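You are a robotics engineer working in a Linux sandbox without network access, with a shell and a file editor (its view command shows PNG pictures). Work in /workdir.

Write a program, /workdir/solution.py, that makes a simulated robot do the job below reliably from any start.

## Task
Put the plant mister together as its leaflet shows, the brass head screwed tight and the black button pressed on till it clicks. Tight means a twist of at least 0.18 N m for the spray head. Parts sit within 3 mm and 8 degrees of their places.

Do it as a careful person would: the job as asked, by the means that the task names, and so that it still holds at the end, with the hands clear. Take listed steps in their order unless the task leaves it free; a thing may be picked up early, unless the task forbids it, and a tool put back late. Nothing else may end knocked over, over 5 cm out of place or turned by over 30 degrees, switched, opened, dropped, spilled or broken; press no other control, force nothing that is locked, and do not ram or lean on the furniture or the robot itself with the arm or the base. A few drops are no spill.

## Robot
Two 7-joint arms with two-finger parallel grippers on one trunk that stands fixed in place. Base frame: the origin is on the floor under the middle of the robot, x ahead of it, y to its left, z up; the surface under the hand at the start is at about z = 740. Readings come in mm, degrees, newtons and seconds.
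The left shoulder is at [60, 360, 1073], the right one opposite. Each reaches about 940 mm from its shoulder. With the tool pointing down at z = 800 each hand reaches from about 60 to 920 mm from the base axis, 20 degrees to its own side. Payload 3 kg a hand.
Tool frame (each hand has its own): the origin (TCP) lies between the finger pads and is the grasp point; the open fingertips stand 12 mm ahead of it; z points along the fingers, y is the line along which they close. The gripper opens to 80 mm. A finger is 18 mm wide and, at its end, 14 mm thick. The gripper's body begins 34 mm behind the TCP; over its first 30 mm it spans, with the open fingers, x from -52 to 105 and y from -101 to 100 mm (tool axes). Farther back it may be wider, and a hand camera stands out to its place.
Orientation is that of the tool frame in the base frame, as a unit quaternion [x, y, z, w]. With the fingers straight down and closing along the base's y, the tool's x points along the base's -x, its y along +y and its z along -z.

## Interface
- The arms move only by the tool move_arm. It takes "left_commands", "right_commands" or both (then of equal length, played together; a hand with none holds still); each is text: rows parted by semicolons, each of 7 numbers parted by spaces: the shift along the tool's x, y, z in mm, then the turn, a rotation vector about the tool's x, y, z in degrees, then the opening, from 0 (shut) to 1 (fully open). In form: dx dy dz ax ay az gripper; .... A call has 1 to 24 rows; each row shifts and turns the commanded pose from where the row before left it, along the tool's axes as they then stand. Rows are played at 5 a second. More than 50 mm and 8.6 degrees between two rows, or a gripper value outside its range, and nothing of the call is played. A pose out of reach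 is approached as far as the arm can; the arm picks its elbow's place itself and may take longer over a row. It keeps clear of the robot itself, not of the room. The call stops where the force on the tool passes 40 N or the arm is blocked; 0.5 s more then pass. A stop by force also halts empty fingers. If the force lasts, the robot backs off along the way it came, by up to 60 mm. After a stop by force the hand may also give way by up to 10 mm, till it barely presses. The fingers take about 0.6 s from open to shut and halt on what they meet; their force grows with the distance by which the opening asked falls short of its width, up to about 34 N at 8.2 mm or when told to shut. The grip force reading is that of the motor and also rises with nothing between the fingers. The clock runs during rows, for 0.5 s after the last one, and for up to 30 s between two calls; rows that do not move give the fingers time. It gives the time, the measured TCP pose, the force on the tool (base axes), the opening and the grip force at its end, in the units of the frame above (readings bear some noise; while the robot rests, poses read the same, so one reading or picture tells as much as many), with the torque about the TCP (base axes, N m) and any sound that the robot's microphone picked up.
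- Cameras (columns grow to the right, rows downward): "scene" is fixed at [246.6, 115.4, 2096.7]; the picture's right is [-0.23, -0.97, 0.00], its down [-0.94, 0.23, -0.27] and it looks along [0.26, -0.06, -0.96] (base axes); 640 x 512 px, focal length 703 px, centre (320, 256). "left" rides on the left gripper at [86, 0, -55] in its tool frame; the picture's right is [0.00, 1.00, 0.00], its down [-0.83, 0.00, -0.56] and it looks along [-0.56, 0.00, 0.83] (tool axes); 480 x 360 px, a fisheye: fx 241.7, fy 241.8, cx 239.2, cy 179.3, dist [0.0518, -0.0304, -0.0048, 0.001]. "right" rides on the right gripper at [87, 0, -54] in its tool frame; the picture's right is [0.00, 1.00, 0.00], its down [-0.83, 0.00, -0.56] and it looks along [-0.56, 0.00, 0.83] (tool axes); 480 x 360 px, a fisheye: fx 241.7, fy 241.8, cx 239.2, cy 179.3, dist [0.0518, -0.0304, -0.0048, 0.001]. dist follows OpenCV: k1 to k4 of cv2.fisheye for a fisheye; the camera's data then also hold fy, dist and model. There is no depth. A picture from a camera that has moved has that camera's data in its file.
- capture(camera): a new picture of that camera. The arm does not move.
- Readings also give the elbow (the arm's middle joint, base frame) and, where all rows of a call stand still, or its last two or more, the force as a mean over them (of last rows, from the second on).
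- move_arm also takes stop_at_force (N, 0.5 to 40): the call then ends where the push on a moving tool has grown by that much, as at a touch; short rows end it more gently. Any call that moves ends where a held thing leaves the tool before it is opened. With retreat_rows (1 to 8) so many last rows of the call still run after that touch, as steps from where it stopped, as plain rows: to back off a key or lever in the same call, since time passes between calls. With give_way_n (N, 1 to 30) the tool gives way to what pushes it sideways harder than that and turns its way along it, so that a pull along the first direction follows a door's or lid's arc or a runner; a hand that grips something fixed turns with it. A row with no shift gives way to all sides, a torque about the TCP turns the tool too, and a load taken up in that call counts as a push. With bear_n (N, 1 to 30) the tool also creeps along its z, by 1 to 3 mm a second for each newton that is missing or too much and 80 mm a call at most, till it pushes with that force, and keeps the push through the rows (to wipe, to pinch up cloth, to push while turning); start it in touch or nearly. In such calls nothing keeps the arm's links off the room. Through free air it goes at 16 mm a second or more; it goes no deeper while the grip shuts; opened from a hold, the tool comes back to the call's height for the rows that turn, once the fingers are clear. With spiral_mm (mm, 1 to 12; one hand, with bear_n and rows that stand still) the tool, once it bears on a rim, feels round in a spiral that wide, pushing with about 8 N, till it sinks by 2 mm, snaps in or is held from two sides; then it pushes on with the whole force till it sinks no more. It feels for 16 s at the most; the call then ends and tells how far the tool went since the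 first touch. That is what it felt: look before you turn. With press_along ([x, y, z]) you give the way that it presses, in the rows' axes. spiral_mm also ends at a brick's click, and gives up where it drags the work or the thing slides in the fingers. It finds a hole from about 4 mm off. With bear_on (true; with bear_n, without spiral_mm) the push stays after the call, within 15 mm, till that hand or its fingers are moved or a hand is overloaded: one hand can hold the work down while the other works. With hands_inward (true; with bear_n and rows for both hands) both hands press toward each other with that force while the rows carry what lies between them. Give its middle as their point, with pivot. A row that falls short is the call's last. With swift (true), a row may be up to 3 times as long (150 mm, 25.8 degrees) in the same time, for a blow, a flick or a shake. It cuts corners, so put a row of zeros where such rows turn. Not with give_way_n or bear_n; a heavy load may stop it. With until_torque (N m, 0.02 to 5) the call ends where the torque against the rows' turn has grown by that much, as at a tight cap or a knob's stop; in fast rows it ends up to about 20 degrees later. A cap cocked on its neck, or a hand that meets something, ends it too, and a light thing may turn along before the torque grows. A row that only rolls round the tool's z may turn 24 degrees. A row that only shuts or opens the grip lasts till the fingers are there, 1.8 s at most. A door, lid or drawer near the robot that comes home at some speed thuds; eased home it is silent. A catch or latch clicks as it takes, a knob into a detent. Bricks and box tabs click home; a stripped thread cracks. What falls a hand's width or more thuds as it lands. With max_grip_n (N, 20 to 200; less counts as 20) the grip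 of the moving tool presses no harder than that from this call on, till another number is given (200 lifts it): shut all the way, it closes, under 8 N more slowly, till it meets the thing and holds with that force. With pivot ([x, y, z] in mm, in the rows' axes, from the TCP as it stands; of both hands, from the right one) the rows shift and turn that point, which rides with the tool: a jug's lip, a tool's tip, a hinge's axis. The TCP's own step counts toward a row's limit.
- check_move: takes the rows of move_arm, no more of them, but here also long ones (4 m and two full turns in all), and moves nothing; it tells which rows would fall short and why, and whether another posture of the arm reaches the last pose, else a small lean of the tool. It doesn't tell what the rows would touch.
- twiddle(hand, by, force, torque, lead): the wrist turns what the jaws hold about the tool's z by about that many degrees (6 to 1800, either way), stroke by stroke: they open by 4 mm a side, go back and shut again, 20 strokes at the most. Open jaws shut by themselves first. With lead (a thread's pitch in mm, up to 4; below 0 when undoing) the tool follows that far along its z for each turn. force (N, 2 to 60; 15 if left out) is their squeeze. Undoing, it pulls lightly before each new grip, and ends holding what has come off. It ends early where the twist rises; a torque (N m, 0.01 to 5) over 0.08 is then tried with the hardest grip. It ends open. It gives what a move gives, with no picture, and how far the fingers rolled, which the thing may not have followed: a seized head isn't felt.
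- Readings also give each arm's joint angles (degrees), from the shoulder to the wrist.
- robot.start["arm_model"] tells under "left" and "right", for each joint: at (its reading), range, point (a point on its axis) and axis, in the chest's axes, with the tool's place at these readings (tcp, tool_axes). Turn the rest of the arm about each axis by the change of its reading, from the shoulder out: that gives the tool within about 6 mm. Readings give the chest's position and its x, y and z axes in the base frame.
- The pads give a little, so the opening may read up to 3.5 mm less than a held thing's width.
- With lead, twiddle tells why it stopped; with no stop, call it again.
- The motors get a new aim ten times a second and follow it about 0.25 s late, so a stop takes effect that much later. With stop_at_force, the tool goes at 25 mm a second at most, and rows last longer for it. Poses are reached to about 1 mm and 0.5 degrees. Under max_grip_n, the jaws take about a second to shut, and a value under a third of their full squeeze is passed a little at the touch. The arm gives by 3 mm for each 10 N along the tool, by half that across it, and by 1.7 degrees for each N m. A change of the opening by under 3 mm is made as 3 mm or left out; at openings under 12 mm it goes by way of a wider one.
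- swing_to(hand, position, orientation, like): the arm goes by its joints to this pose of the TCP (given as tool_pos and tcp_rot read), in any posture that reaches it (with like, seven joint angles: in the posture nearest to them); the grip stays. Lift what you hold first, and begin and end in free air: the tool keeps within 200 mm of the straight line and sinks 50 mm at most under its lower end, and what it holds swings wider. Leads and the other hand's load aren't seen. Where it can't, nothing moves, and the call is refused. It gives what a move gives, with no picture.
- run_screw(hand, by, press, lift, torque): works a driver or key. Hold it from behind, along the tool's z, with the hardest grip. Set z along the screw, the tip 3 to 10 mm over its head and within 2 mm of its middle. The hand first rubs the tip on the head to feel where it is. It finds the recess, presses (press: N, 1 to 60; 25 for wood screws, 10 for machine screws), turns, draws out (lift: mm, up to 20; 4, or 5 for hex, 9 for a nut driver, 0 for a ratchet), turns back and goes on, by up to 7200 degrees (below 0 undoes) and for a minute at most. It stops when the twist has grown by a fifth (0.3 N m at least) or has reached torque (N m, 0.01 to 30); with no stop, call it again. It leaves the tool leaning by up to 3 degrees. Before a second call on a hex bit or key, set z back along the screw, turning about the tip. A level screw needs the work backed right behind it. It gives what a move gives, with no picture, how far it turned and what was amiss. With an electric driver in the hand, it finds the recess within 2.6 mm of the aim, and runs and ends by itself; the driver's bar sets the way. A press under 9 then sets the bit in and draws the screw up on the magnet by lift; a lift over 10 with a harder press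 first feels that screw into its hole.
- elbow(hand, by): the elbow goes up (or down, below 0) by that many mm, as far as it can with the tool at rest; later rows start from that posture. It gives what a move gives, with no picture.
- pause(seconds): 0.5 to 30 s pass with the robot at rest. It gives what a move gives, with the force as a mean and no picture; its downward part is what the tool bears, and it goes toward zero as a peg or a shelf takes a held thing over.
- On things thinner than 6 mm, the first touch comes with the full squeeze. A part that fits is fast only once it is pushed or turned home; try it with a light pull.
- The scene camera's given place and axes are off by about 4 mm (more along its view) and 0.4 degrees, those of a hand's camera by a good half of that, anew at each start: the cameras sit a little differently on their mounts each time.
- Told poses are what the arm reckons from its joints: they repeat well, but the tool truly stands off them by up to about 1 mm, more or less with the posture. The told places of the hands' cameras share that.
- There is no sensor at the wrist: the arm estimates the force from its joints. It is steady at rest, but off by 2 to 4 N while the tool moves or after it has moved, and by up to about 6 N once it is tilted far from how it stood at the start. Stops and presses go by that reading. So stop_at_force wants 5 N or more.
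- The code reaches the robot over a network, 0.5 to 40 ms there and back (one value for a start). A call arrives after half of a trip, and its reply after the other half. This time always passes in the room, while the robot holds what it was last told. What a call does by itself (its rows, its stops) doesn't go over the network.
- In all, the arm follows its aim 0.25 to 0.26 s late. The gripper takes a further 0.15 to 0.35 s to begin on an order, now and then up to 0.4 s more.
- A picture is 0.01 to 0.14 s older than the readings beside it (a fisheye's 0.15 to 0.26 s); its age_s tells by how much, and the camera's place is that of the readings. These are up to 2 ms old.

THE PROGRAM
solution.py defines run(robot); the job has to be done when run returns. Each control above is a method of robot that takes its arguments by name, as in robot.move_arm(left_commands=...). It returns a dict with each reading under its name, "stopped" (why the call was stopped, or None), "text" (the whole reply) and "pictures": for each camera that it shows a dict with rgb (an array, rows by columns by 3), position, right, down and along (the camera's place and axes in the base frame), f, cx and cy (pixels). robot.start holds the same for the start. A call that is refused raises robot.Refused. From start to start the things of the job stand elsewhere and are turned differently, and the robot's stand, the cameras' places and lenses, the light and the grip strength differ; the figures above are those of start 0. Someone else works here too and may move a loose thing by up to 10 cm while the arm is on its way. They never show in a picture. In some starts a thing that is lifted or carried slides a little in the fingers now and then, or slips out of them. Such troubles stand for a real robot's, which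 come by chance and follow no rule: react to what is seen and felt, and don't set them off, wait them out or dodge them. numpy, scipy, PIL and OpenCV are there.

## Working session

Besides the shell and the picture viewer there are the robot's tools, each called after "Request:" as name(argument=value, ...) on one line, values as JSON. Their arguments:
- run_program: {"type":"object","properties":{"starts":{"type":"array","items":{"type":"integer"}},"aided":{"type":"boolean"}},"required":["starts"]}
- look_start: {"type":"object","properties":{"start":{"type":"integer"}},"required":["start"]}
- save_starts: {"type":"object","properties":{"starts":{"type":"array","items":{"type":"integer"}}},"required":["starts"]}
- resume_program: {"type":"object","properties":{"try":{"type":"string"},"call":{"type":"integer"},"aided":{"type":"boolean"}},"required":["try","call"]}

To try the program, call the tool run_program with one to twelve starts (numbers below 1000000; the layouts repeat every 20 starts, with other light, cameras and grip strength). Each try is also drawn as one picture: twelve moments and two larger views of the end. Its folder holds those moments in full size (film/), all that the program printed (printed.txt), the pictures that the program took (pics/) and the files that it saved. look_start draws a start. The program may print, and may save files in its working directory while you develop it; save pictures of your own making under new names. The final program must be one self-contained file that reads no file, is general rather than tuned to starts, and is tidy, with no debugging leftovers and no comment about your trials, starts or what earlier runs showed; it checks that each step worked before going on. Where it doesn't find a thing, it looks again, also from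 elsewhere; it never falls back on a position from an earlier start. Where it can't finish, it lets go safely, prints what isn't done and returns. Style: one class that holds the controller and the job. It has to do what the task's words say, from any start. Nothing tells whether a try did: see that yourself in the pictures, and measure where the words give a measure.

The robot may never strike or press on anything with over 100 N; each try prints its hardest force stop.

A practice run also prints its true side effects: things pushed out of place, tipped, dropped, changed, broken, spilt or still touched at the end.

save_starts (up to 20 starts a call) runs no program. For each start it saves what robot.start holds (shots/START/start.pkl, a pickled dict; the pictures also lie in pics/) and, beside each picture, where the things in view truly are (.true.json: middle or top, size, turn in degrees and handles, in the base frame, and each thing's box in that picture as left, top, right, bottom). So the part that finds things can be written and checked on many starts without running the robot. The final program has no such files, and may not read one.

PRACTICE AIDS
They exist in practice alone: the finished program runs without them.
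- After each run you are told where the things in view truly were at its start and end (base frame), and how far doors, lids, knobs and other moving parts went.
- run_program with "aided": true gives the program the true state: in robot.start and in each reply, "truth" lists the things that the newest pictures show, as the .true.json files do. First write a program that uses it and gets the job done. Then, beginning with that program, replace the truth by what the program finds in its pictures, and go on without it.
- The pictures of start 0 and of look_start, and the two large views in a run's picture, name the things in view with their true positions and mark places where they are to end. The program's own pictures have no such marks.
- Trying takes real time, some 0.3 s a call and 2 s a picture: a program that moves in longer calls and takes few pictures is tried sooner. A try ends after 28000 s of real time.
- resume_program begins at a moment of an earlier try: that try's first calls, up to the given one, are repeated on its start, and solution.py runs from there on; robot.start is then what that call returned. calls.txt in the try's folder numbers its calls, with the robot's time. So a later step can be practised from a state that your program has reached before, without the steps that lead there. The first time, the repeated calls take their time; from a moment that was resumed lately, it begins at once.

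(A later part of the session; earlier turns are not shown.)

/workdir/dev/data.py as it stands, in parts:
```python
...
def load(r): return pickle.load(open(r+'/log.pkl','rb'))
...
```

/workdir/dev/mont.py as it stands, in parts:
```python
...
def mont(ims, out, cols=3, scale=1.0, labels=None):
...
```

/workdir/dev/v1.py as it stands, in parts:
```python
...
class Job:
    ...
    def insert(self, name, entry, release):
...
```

```bash
cd /workdir; ls dev; cat dev/v1.py
```

```text
base.py
calib0.py
calib1.py
calib2.py
cam.py
col.py
data.py
gal.py
kin.py
lg.py
mont.py
v1.py
import pickle
import numpy as np
from scipy.spatial.transform import Rotation

TABLE = 740.0
SHOULDER = {'left': np.array([60.0, 360.0]), 'right': np.array([60.0, -360.0])}
PARK = {'left': (380, 480, 1050), 'right': (380, -480, 1050)}
TRAVEL = 1010.0
NAMES = dict(bottle='mister bottle', barrel='pump barrel', spring='pump spring', plunger='pump plunger', head='spray head', button='thumb button', holder='pump parts holder')
GRIP = dict(bottle=108, barrel=123, spring=32, plunger=60, head=20, button=13.5)
WIDTH = dict(bottle=27, barrel=18, spring=12, plunger=9, head=37, button=25)
HEIGHT = dict(bottle=115, barrel=122, spring=32, plunger=62, head=32, button=15)
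BOXES = [(-9, 9, 0, 14, -12, 12, 1), (-12, 12, 0, 28, -35, -12, 1), (-22, 22, -101, 101, -110, -35, 0), (-52, -30, -15, 15, -80, -45, 0),
         (75, 103, -15, 15, -85, -47, 0), (22, 75, -15, 15, -100, -70, 0), (-45, 45, -45, 45, -200, -110, 0)]

class Setback(Exception):
    pass

def axes(yaw, lean=0.0):
    return Rotation.from_euler('ZY', [yaw, 180 + lean], degrees=True).as_matrix()

def unit(deg):
    return np.array([np.cos(np.radians(deg)), np.sin(np.radians(deg)), 0.0])

def wrap(a, period=360):
    return (a + period / 2) % period - period / 2

class Job:
    def __init__(self, robot):
        self.robot = robot
        self.state = dict(robot.start)
        self.opening = {'left': 1.0, 'right': 1.0}
        self.yaw = {'left': 0.0, 'right': 0.0}
        self.truth = {}; self.log = []; self.tag = 'start'; self.n = 0
        self.note(robot.start, 'start')

    def note(self, rep, kind):
        self.state.update(rep)
        tr = {}
        for t in rep.get('truth') or []:
            for k, v in NAMES.items():
                if t['name'] == v: tr[k] = t
        self.truth.update(tr)
        self.log.append(dict(n=self.n, kind=kind, tag=self.tag, truth=tr, stopped=rep.get('stopped'), heard=rep.get('heard'), text=rep.get('text'), pictures=rep.get('pictures'),
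                             **{k: v for k, v in self.state.items() if k.startswith(('left_', 'right_', 'time'))}))
        self.n += 1
        return rep

    def look(self, cam, tag):
        self.tag = tag
        return self.note(self.robot.capture(camera=cam), 'capture')

    def pose(self, hand):
        R = Rotation.from_quat(self.state[hand + '_tcp_rot']).as_matrix()
        yaw = np.degrees(np.arctan2(-R[0, 1], R[1, 1]))
        yaw = self.yaw[hand] + wrap(yaw - self.yaw[hand])
        lean = np.degrees(np.arctan2(R[2, 0] * -1, -R[2, 2])) * -1
        return np.array(self.state[hand + '_tool_pos'], float), yaw, lean, R

    def play(self, hand, rows, **options):
        text = '; '.join(' '.join(f'{v:.3f}' for v in [*row, self.opening[hand]]) for row in rows)
        return self.note(self.robot.move_arm(**{hand + '_commands': text}, **options), 'move')

    def move(self, hand, to=None, yaw=None, lean=None, opening=None, step=40.0, soft=False, **options):
        if opening is not None: self.opening[hand] = opening
        p, y0, l0, R = self.pose(hand)
        to = p if to is None else np.array(to, float)
        yaw = y0 if yaw is None else yaw
        lean = l0 if lean is None else lean
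        n = int(np.ceil(max(np.linalg.norm(to - p) / step, np.hypot(yaw - y0, lean - l0) / 8, 1)))
        rows = []
        for i in range(1, n + 1):
            N = axes(y0 + (yaw - y0) * i / n, l0 + (lean - l0) * i / n)
            rows.append([*(R.T @ (to - p) / n), *Rotation.from_matrix(R.T @ N).as_rotvec(degrees=True)])
            R = N
        for k in range(0, n, 24):
            rep = self.play(hand, rows[k:k + 24], **options)
            self.yaw[hand] = y0 + (yaw - y0) * min(k + 24, n) / n
            if rep['stopped']:
                if soft: return rep
                raise Setback(rep['stopped'])
        if not soft and np.linalg.norm(self.pose(hand)[0] - to) > 2:
            self.move(hand, to, yaw, lean, soft=True)
            if np.linalg.norm(self.pose(hand)[0] - to) > 4: raise Setback(f'short {to} {self.pose(hand)[:3]} {rep["text"][rep["text"].find("out of"):][:200]}')
        return rep

    def swing(self, hand, to, yaw, lean, like):
        q = Rotation.from_matrix(axes(yaw, lean)).as_quat()
        rep = self.note(self.robot.swing_to(hand=hand, position=[float(v) for v in to], orientation=[float(v) for v in q], like=like), 'swing')
        self.yaw[hand] = yaw
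        print('   swing', np.round(rep[hand + '_joint angles']), np.round(self.pose(hand)[0] - to), rep['stopped'])

    def roll(self, hand, by, step=20.0, **options):
        n = int(np.ceil(abs(by) / step))
        rep = self.play(hand, [[0, 0, 0, 0, 0, by / n]] * n, **options)
        self.yaw[hand] -= by / 2 if rep['stopped'] else by
        self.yaw[hand] = self.pose(hand)[1]
        return rep

    def jaws(self, hand, opening):
        self.opening[hand] = opening
        return self.play(hand, [[0] * 6])[hand + '_width']

    def travel(self, hand, to, yaw, lean=0.0, opening=None):
        p = self.pose(hand)[0]
        if p[2] < TRAVEL - 5: self.move(hand, [*p[:2], TRAVEL])
        self.move(hand, [to[0], to[1], max(TRAVEL, to[2])], yaw, lean, opening)
        if to[2] < TRAVEL: self.move(hand, to)

    def park(self, hand):
        if np.linalg.norm(self.pose(hand)[0] - PARK[hand]) > 10:
            self.travel(hand, np.array(PARK[hand], float), 0.0, 0.0, 1.0)

    def base(self, name):
        t = self.truth[name]
        p = np.array([*t['centre'][:2], t['foot_top_z'][0]], float)
        if name == 'head': p -= 11 * unit(t['yaw'] + 180)
        return p

    def heading(self, hand, p):
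        d = p[:2] - SHOULDER[hand]
        return np.degrees(np.arctan2(d[1], d[0]))

    def reach(self, hand, p):
        return np.linalg.norm(p[:2] - SHOULDER[hand])

    def columns(self, skip):
        out = []
        for k in GRIP:
            if k in skip: continue
            p = self.base(k)
            if k == 'bottle': out += [(p, 0, 0, 0, 29, p[2] + 85), (p, 0, 0, 0, 14, p[2] + 115)]
            else: out.append((p, 0, 0, 0, max(WIDTH[k] / 2, 6), p[2] + HEIGHT[k]))
            if k == 'head': out.append((p + 20 * unit(self.truth[k]['yaw'] + 180), self.truth[k]['yaw'], 18, 0, 3, p[2] + 26))
        out.append((self.holder[0], self.holder[1], 75, 30, 0, TABLE + 42))
        return out

    def clearance(self, p, yaw, lean, width, skip):
        pts = []
        for x0, x1, y0, y1, z0, z1, finger in BOXES:
            g = np.stack(np.meshgrid(*[np.linspace(a, b, int((b - a) / 12) + 2) for a, b in ((x0, x1), (y0, y1), (z0, z1))]), -1).reshape(-1, 3)
            pts += [g + [0, width / 2, 0], (g + [0, width / 2, 0]) * [1, -1, 1]] if finger else [g]
        pts = p + np.concatenate(pts) @ axes(yaw, lean).T
        best = 1e9
        for c, a, hl, hw, r, top in self.columns(skip):
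            d = pts - c
            flat = np.hypot(np.maximum(abs(d @ unit(a)) - hl, 0), np.maximum(abs(d @ unit(a + 90)) - hw, 0)) - r
            best = min(best, np.hypot(np.maximum(flat, 0), np.maximum(pts[:, 2] - top, 0)).min())
        return best

    def pick(self, name, hand):
        self.park('left' if hand == 'right' else 'right')
        opening = min(1, (WIDTH[name] + 26) / 80)
        for k in range(4):
            p = self.base(name) + [0, 0, GRIP[name]]
            h = self.heading(hand, p)
            cands = []
            for yaw in h + np.arange(-100, 101, 10.0):
                cost = abs(yaw - h / 2) / 20
                if name == 'head':
                    off = abs(wrap(self.truth[name]['yaw'] - yaw, 180))
                    if off > 40: continue
                    cost += off / 20
                c = self.clearance(p, yaw, 0, opening * 80, [name] + (['holder'] if 0 else []))
                cands.append((min(c, 20) - cost, yaw, c))
            _, yaw, c = max(cands)
            self.tag = f'to {name}'
            hover = p + [0, 0, 45]
            if k == 0: self.travel(hand, hover, yaw, 0, opening)
            else: self.move(hand, [*self.pose(hand)[0][:2], 960]); self.move(hand, [*p[:2], 960], yaw); self.move(hand, hover)
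            self.look(hand, f'hover {name}')
            q = self.base(name) + [0, 0, GRIP[name]]
            if np.linalg.norm(q - p) < 5: break
            print('MOVED', name, p, q)
        self.tag = f'grasp {name}'
        self.move(hand, q, step=15)
        w = self.jaws(hand, 0)
        print(f'{name} {hand} c{c:.0f} w{w}', end='')
        if abs(w - WIDTH[name]) > 4: raise Setback('missed')

    def arm_for(self, name):
        return min(SHOULDER, key=lambda h: max(self.reach(h, self.base(name)), self.reach(h, self.base('bottle'))) - (40 if h == 'right' and name in ('head', 'button') else 0))

    def hold_heading(self, p):
        best = []
        h0 = self.heading('left', p)
        for h in h0 + np.array([-50, -45, -40, -35, -30, -25, -20.0]):
            c = min(self.clearance(np.array([*p[:2], 813]) - b * unit(h), h, -62, 80, ['bottle', 'barrel', 'spring', 'plunger', 'head']) for b in (7, 55))
            best.append((min(c, 25) - abs(h - h0 + 27) / 20, h, c))
        return max(best)[1:]

    def stand_bottle(self):
        p = self.base('bottle')
        if max(self.reach(h, p) for h in SHOULDER) < 745 and self.hold_heading(p)[1] > 12: return
        hand = min(SHOULDER, key=lambda h: self.reach(h, p))
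        spots = []
        for x in range(520, 680, 20):
            for y in range(-160, 161, 20):
                q = np.array([x, y, TABLE])
                if max(self.reach(h, q) for h in SHOULDER) > 730: continue
                gap = min(np.linalg.norm(self.base(k)[:2] - q[:2]) for k in GRIP if k != 'bottle')
                if gap > 100: spots.append((min(gap, 140) - np.linalg.norm(q - p) / 5, x, y))
        for _, x, y in sorted(spots)[::-1]:
            q = np.array([x, y, TABLE])
            if self.hold_heading(q)[1] > 20: break
        self.pick('bottle', hand)
        self.tag = 'carry bottle'
        self.travel(hand, q + [0, 0, 108 + 10], self.yaw[hand])
        self.look(hand, 'held bottle')
        self.move(hand, q + [0, 0, 108], step=4)
        self.jaws(hand, 0.7)
        self.move(hand, q + [0, 0, 170])
        self.look(hand, 'after bottle')
        print('bottle', p, '->', self.base('bottle'))

    def insert(self, name, entry, release):
        hand = self.arm_for(name)
        self.pick(name, hand)
        self.tag = f'lift {name}'
        p = self.pose(hand)[0]
        self.move(hand, [*p[:2], TRAVEL], step=30)
        self.look(hand, f'lifted {name}')
        for k in range(3):
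            b = self.base('bottle')
            yaw = self.heading(hand, b) / 2
            self.tag = f'carry {name}'
            self.move(hand, [*b[:2], TRAVEL], yaw, step=30)
            self.move(hand, [*b[:2], TABLE + entry + 25 + GRIP[name]], step=30)
            self.look(hand, f'over {name}')
            if np.linalg.norm(self.base('bottle') - b) < 5: break
            print('MOVED bottle', b, self.base('bottle'))
        off = self.base(name) - self.pose(hand)[0]
        if np.linalg.norm(off + [0, 0, GRIP[name]]) > 2.5 or self.truth[name]['tilt'] > 2: print(f'   SLID {name}', np.round(off + [0, 0, GRIP[name]], 1), 'tilt', self.truth[name]['tilt'], 'w', self.state[hand + '_width'])
        b = self.base('bottle')
        self.tag = f'insert {name}'
        self.move(hand, b + [0, 0, entry + 6] - off)
        self.look(hand, f'entry {name}')
        rep = self.move(hand, b + [0, 0, release] - off, step=5, soft=True, stop_at_force=10)
        if name == 'button' and not rep.get('heard'):
            rep = self.play(hand, [[0] * 6] * 8, bear_n=20)
        z = self.pose(hand)[0][2]
        self.jaws(hand, (WIDTH[name] + 20) / 80)
        self.move(hand, [*b[:2], TABLE + entry + 70])
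        self.look(hand, f'after {name}')
        print('', int(bool(rep["stopped"])), rep.get("heard") or '', round((self.base(name) - self.base('bottle'))[2]), end='; ')
        if np.linalg.norm((self.base(name) - self.base('bottle'))[:2]) > 4: raise Setback('not in')
        return hand

    def screw(self):
        self.park('left')
        b = self.base('bottle')
        heading = self.hold_heading(b)[0]
        h = self.heading('right', b)
        nozzle = self.truth['head']['yaw'] + 180
        left = 1120 + (nozzle - heading - 1120) % 360
        for rnd in range(3):
            while left > 1:
                turn = min(180, left)
                yaw = h + 130 + wrap(nozzle - h - 130, 180)
                yaw = min(yaw, h + 180)
                self.tag = 'to stroke'
                if np.linalg.norm(self.pose('right')[0][:2] - b[:2]) > 30: self.travel('right', b + [0, 0, 180], yaw, 0, 0.75)
                else:
                    self.roll('right', self.yaw['right'] - yaw)
                self.look('right', 'stroke')
                b = self.base('bottle')
                self.move('right', b + [0, 0, 139.5], yaw, 0, step=15)
                w0 = self.jaws('right', 0)
                rep = self.roll('right', turn, step=15, bear_n=10)
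                w1 = rep['right_width']
                self.jaws('right', 0.75)
                self.move('right', b + [0, 0, 180], lean=0, soft=True)
                self.move('right', b + [0, 0, 180], lean=0)
                left -= turn; nozzle -= turn
                t = self.truth
                if rep['stopped']: print(f"   w {w0} {w1} z {rep['right_tool_pos'][2]} M {rep['right_moment'][2]} head {t['head']['foot_top_z'][0]} {wrap(t['head']['yaw'] + 180 - nozzle):.0f} rel {(t['head']['yaw'] - t['bottle']['yaw']) % 360} bottle {t['bottle']['centre'][:2]} {t['bottle']['yaw']} {rep['stopped']}")
            self.tag = 'hold'
            self.move('right', b + [0, 0, 180], heading + 180 - 25, 0)
            self.look('right', 'before hold')
            b = self.base('bottle')
            nozzle = self.truth['head']['yaw'] + 180
            self.move('right', b + [0, 0, 270])
            at = b + [0, 0, 73]
            self.travel('left', at - 200 * unit(heading) + [0, 0, 200], heading, 0, 1.0) if 0 else None
            self.move('left', at - 110 * unit(heading) + [0, 0, 120], heading, -62)
            self.move('left', at - 55 * unit(heading) + [0, 0, 30])
            self.look('left', 'hold view')
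            self.move('left', at - 55 * unit(heading), step=15)
            self.move('left', at - 7 * unit(heading), step=15)
            wl = self.jaws('left', 0)
            self.move('right', b + [0, 0, 180], heading + wrap(nozzle - heading) + 180 + 25)
            self.look('right', 'held view')
            b = self.base('bottle')
            self.move('right', b + [0, 0, 139.5], step=15)
            self.play('right', [[0] * 6] * 4, bear_n=6)
            w = self.jaws('right', 0)
            y0 = self.pose('right')[1]
            a0, b0 = self.truth['head']['yaw'], self.truth['bottle']['yaw']
            rep = self.play('right', [[0] * 6] * 4 + [[0, 0, 0, 0, 0, 1.8]] * 20, bear_n=16, until_torque=0.6)
            went = wrap(a0 - self.truth['head']['yaw'])
            print('   tighten', round(heading - self.heading('left', b)), np.round(rep['left_joint angles']), 'gf', rep['left_gripper_force'], 'w', wl, w, 'hand', round(y0 - self.pose('right')[1]), 'head', went, 'bottle', wrap(b0 - self.truth['bottle']['yaw']), rep['right_moment'][2], (rep['stopped'] or '')[:50])
            nozzle -= went
            self.jaws('right', 0.75)
            self.roll('right', -10)
            self.move('right', b + [0, 0, 200], soft=True)
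            self.move('right', b + [0, 0, 270], lean=0)
            self.jaws('left', 1)
            self.move('left', at - 55 * unit(heading), step=15)
            self.move('left', at - 110 * unit(heading) + [0, 0, 120])
            self.move('left', PARK['left'], 0, 0)
            if rep['stopped']: return
            left = (nozzle - heading) % 360
            self.move('right', b + [0, 0, 180])

    def run(self):
        for hand in SHOULDER: self.park(hand)
        self.look('scene', 'survey')
        for hand, s in (('left', 1), ('right', -1)):
            for to, yaw, lean in (((590, 170 * s, 1030), -10 * s, 10), ((560, 20 * s, 1030), 10 * s, 10)):
                self.travel(hand, np.array(to, float), yaw, lean)
                self.look(hand, 'survey')
            self.park(hand)
        a, b = self.base('barrel'), self.base('plunger')
        self.holder = ((a + b) / 2, np.degrees(np.arctan2(*(b - a)[1::-1])))
        self.stand_bottle()
        self.insert('barrel', 115, 10)
        self.insert('spring', 132, 113)
        self.insert('plunger', 132, 110.5)
        self.insert('head', 172, 120)
        self.screw()
        hand = self.insert('button', 172, 162)
        self.park(hand)

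def run(robot):
    job = Job(robot)
    try:
        job.run()
        print('DONE', job.state['time'])
    except Exception as e:
        import traceback
        print('FAIL', job.tag, repr(e)[:300], traceback.format_exc()[-200:] if not isinstance(e, Setback) else '')
        for hand in SHOULDER: job.look(hand, 'fail')
        job.look('scene', 'fail')
        for k, t in job.truth.items(): print('  ', k, t['centre'], t['yaw'], t['tilt'])
    pickle.dump(job.log, open('log.pkl', 'wb'))
```

```bash
cd /workdir; cat dev/cam.py dev/data.py dev/calib1.py dev/mont.py dev/lg.py dev/kin.py; ls runs
```

```text
import numpy as np, cv2
class Cam:
    def __init__(s, pic):
        s.rgb=pic['rgb']; s.p=np.array(pic['position'],float)
        R=np.array([pic['right'],pic['down'],pic['along']],float)
        u,_,v=np.linalg.svd(R); s.R=u@v
        s.f=np.array([pic['f'],pic.get('fy',pic['f'])]); s.c=np.array([pic['cx'],pic['cy']])
        s.k=np.array(pic['dist']) if pic.get('model')=='fisheye' else None
    def proj(s,P):
        q=(np.asarray(P,float)-s.p)@s.R.T
        if s.k is None: return q[...,:2]/q[...,2:]*s.f+s.c
        r=np.hypot(q[...,0],q[...,1])+1e-9; t=np.arctan2(r,q[...,2]); t2=t*t
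        td=t*(1+t2*(s.k[0]+t2*(s.k[1]+t2*(s.k[2]+t2*s.k[3]))))
        return q[...,:2]*(td/r)[...,None]*s.f+s.c
    def ray(s,uv):
        m=(np.asarray(uv,float)-s.c)/s.f
        if s.k is None:
            d=np.concatenate([m,np.ones(m.shape[:-1]+(1,))],-1)
        else:
            td=np.linalg.norm(m,axis=-1)+1e-9; t=td.copy()
            for _ in range(8):
                t2=t*t; t=td/(1+t2*(s.k[0]+t2*(s.k[1]+t2*(s.k[2]+t2*s.k[3]))))
            d=np.concatenate([m*(np.sin(t)/td)[...,None],np.cos(t)[...,None]],-1)
        d=d@s.R
        return d/np.linalg.norm(d,axis=-1,keepdims=True)
    def plane(s,o,a,b,na,nb,res):
        A,Bb=np.meshgrid(np.arange(na[0],na[1],res),np.arange(nb[0],nb[1],res))
        uv=s.proj(o+A[...,None]*a+Bb[...,None]*b).astype(np.float32)
        return cv2.remap(s.rgb,uv[...,0],uv[...,1],cv2.INTER_CUBIC)
def grid(im,na,nb,res,step=5,sgn=1):
    im=np.ascontiguousarray(im)
    for v in range(int(np.ceil(na[0]/step))*step,int(na[1]),step):
        x=int(round((v-na[0])/res)); im[:, x]=im[:, x]*0.75+np.array([255,0,255])*0.25
        if v%(2*step)==0: cv2.putText(im,str(v),(x+1,10),0,0.35,(255,0,0),1)
    for v in range(int(np.ceil(nb[0]/step))*step,int(nb[1]),step):
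        y=int(round((v-nb[0])/res)); im[y]=im[y]*0.75+np.array([255,0,255])*0.25
        if v%(2*step)==0: cv2.putText(im,str(sgn*v),(0,y-1),0,0.35,(255,0,0),1)
    return im
def side(c,xy,z0,z1,w=25,res=0.125):
    step=5 if res<0.3 else 10
    o=np.array([xy[0],xy[1],0.0]); d=o-c.p; d[2]=0; d/=np.linalg.norm(d); a=np.cross(d,[0,0,1.0])
    return grid(c.plane(o,a,np.array([0,0,-1.0]),(-w,w),(-z1,-z0),res),(-w,w),(-z1,-z0),res,step=step,sgn=-1)
def top(c,p,w=20,res=0.1):
    return grid(c.plane(np.array(p,float),np.array([1.0,0,0]),np.array([0,-1.0,0]),(-w,w),(-w,w),res),(-w,w),(-w,w),res,sgn=-1)
import pickle,glob,os,sys,numpy as np,cv2
from scipy.spatial.transform import Rotation as Ro
sys.path.insert(0,'/workdir/dev')
from mont import mont
np.set_printoptions(precision=2,suppress=True,linewidth=200)
def runs(pat='01[478]*'): return sorted(glob.glob('/workdir/runs/'+pat),key=lambda r:(int(r.split('start')[1]),r))
def load(r): return pickle.load(open(r+'/log.pkl','rb'))
def tool(e,h): return np.array(e[h+'_tool_pos'],float),Ro.from_quat(e[h+'_tcp_rot']).as_matrix()
def unit(a): return np.array([np.cos(np.radians(a)),np.sin(np.radians(a)),0])
def tbase(t,name):
    p=np.array([*t['centre'][:2],t['foot_top_z'][0]],float)
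    return p-11*unit(t['yaw']+180) if name=='head' else p
from data import *
from cam import Cam
from scipy.ndimage import map_coordinates
from scipy.optimize import minimize
rng=np.random.default_rng(0)
def climb(score,best,spread,rounds=9,n=300):
    best=np.array(best,float); spread=np.array(spread,float)
    for r in range(rounds):
        t=best+rng.uniform(-1,1,(n*(6 if r==0 else 1),len(best)))*spread; t[0]=best; s=score(t); best=t[s.argmax()]; spread=spread*0.55
    return best,s.max()
def edges(w,t=8,x0=9,zb=-6):
    P=[];N=[]
    for s in (1,-1):
        for z in np.linspace(zb+2,zb+15,8): P.append((x0,s*(w/2+t),z)); N.append((0,s,0))
        for x in np.linspace(x0-15,x0-2,8): P.append((x,s*(w/2+t),zb)); N.append((0,s,0))
    return np.array(P),np.array(N,float)
def calib(pic,p,R,w,**kw):
    c=Cam(pic); g=cv2.GaussianBlur(pic['rgb'].mean(2).astype(np.float32),(0,0),0.7); P,N=edges(w,**kw)
    def sc(D,d):
        f=lambda Q: map_coordinates(g,c.proj(p+(Q[None]-D[:,None])@R.T)[...,::-1].transpose(2,0,1),order=1)
        return (f(P+d*N)-f(P-d*N)).mean(1)
    b,_=climb(lambda D:sc(D,2.0),[0,0,0],[9,9,9],rounds=4)
    return climb(lambda D:sc(D,0.5),b,[1.5,1.5,1.5])
if __name__=='__main__':
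    A=[];B=[]
    for r in runs():
        L=load(r)
        for h in ('left','right'):
            e=L[0]; d,s=calib(e['pictures'][h],*tool(e,h),e[h+'_width']); A.append(d)
            for e in L:
                if e['pictures'] and h in e['pictures'] and e['tag'] in('hover plunger',):
                    d2,s2=calib(e['pictures'][h],*tool(e,h),e[h+'_width']); B.append(d2-d)
    A=np.array(A);B=np.array(B); print(A.mean(0),A.std(0),abs(A).max(0)); print(B.mean(0),B.std(0),len(B))
import sys, pickle, numpy as np, cv2
def mont(ims, out, cols=3, scale=1.0, labels=None):
    ims=[cv2.resize(i,None,fx=scale,fy=scale,interpolation=cv2.INTER_CUBIC) if scale!=1 else i.copy() for i in ims]
    h=max(i.shape[0] for i in ims); w=max(i.shape[1] for i in ims)
    rows=(len(ims)+cols-1)//cols
    M=np.zeros((rows*h,cols*w,3),np.uint8)
    for k,i in enumerate(ims):
        i=np.ascontiguousarray(i)
        if labels: cv2.putText(i,str(labels[k]),(3,14),cv2.FONT_HERSHEY_SIMPLEX,0.5,(255,0,255),1,cv2.LINE_AA)
        M[k//cols*h:k//cols*h+i.shape[0],k%cols*w:k%cols*w+i.shape[1]]=i
    cv2.imwrite(out,M[:,:,::-1])
if __name__=='__main__':
    S=pickle.load(open(sys.argv[1]+'/shots.pkl','rb'))
    a=int(sys.argv[2]) if len(sys.argv)>2 else 0; b=int(sys.argv[3]) if len(sys.argv)>3 else len(S)
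    mont([s['pic']['rgb'] for s in S[a:b]],'/tmp/a.png',labels=[f"{a+i} {s['tag']}" for i,s in enumerate(S[a:b])])
import pickle,sys
L=pickle.load(open(sys.argv[1]+'/log.pkl','rb'))
a,b=int(sys.argv[2]),int(sys.argv[3]); parts=sys.argv[4].split(',') if len(sys.argv)>4 else []
for e in L[a:b]:
    s=f"{e['n']} {e['kind'][0]} {e['tag']} t{e['time']}"
    for h in (sys.argv[5].split(',') if len(sys.argv)>5 else ('left','right')):
        s+=f" |{h[0]} {e[h+'_tool_pos']} w{e[h+'_width']} F{e[h+'_force']} M{e[h+'_moment']}"
    for p in parts:
        t=e['truth'].get(p)
        if t: s+=f" {p}{[int(v) for v in t['centre']]} y{t['yaw']:.0f} t{t['tilt']}"
    print(s.replace(', ',','),(e['stopped'] or '')[:80],e['heard'] or '')
import pickle, numpy as np
from scipy.spatial.transform import Rotation
from scipy.optimize import least_squares
d=pickle.load(open('/workdir/shots/0/start.pkl','rb')); M=d['arm_model']; CH=np.array(d['chest position'])
def axes(yaw, lean=0.0): return Rotation.from_euler('ZY', [yaw, 180 + lean], degrees=True).as_matrix()
def unit(a): return np.array([np.cos(np.radians(a)),np.sin(np.radians(a)),0])
def fk(h,q):
    m=M[h]; R=np.eye(3); t=np.zeros(3); P=[]
    for i in range(7):
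        p=np.array(m['point'][i]); P.append(R@p+t+CH)
        Q=Rotation.from_rotvec(np.array(m['axis'][i])*np.radians(q[i]-m['at'][i])).as_matrix()
        t=R@(p-Q@p)+t; R=R@Q
    return R@np.array(m['tcp'])+t+CH, R@np.array(m['tool_axes']).T, np.array(P)
def ik(h,p,R,q0,w=0.02):
    lo,hi=np.array(M[h]['range']).T
    def f(q):
        a,B,_=fk(h,q); return np.r_[a-p,3*Rotation.from_matrix(R.T@B).as_rotvec(degrees=True),w*(q-q0)]
    s=least_squares(f,np.clip(q0,lo+3,hi-3),bounds=(lo+2,hi-2)); return s.x,np.linalg.norm(s.fun[:6])
002_start4
003_start0
004_start0
005_start0
006_start0
007_start0
008_start0
009_start0
010_start0
011_start0
012_start0
013_start0
014_start0
014_start2
015_start0
016_start0
017_start1
017_start3
017_start4
017_start5
017_start6
017_start7
018_start10
018_start11
018_start12
018_start13
018_start14
018_start15
018_start16
018_start17
018_start18
018_start19
018_start8
018_start9
```

```bash
cd /workdir; cat > /tmp/v.py <<'E'
import sys; sys.path.insert(0,'/workdir/dev')
from data import *
L=load('/workdir/runs/018_start19')
ims=[];lab=[]
for e in L:
    if e['pictures'] and e['tag'] in('start','survey'):
        for k,p in e['pictures'].items():
            if k=='scene' and e['tag']=='start': continue
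            im=p['rgb']
            if k=='scene': im=im[40:400,80:560]
            ims.append(im); lab.append(f"{e['n']} {e['tag']} {k}")
mont(ims,'/tmp/a.png',cols=3,labels=lab)
print(L[0]['truth'])
L=load('/workdir/runs/018_start8')
ims=[];lab=[]
for e in L:
    if e['pictures'] and e['tag'] not in('start','survey'):
        for k,p in e['pictures'].items():
            ims.append(p['rgb']); lab.append(f"{e['n']} {e['tag']} {k}")
print(len(ims))
mont(ims[:12],'/tmp/b.png',cols=4,labels=lab)
mont(ims[12:],'/tmp/c.png',cols=4,labels=lab[12:])
E
python /tmp/v.py
```

```text
{'bottle': {'name': 'mister bottle', 'centre': [701.0, -335.0, 797.0], 'size': [58.0, 58.0, 115.0], 'yaw': 27.0, 'tilt': 0, 'foot_top_z': [740.0, 855.0]}, 'barrel': {'name': 'pump barrel', 'centre': [665.0, 38.0, 807.0], 'size': [27.0, 27.0, 122.0], 'yaw': -72.0, 'tilt': 2, 'foot_top_z': [746.0, 868.0]}, 'spring': {'name': 'pump spring', 'centre': [678.0, -9.0, 788.0], 'size': [12.0, 12.0, 32.0], 'yaw': -72.0, 'tilt': 0, 'foot_top_z': [772.0, 804.0]}, 'plunger': {'name': 'pump plunger', 'centre': [694.0, -57.0, 793.0], 'size': [12.0, 12.0, 62.0], 'yaw': -72.0, 'tilt': 0, 'foot_top_z': [762.0, 824.0]}, 'head': {'name': 'spray head', 'centre': [773.0, 71.0, 756.0], 'size': [59.0, 37.0, 32.0], 'yaw': 100.0, 'tilt': 0, 'foot_top_z': [740.0, 772.0]}, 'button': {'name': 'thumb button', 'centre': [683.0, -183.0, 748.0], 'size': [25.0, 25.0, 15.0], 'yaw': 83.0, 'tilt': 0, 'foot_top_z': [740.0, 755.0]}, 'holder': {'name': 'pump parts holder', 'centre': [678.0, -9.0, 761.0], 'size': [150.0, 60.0, 42.0], 'yaw': -72.0, 'tilt': 0, 'foot_top_z': [740.0, 782.0]}}
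43
```

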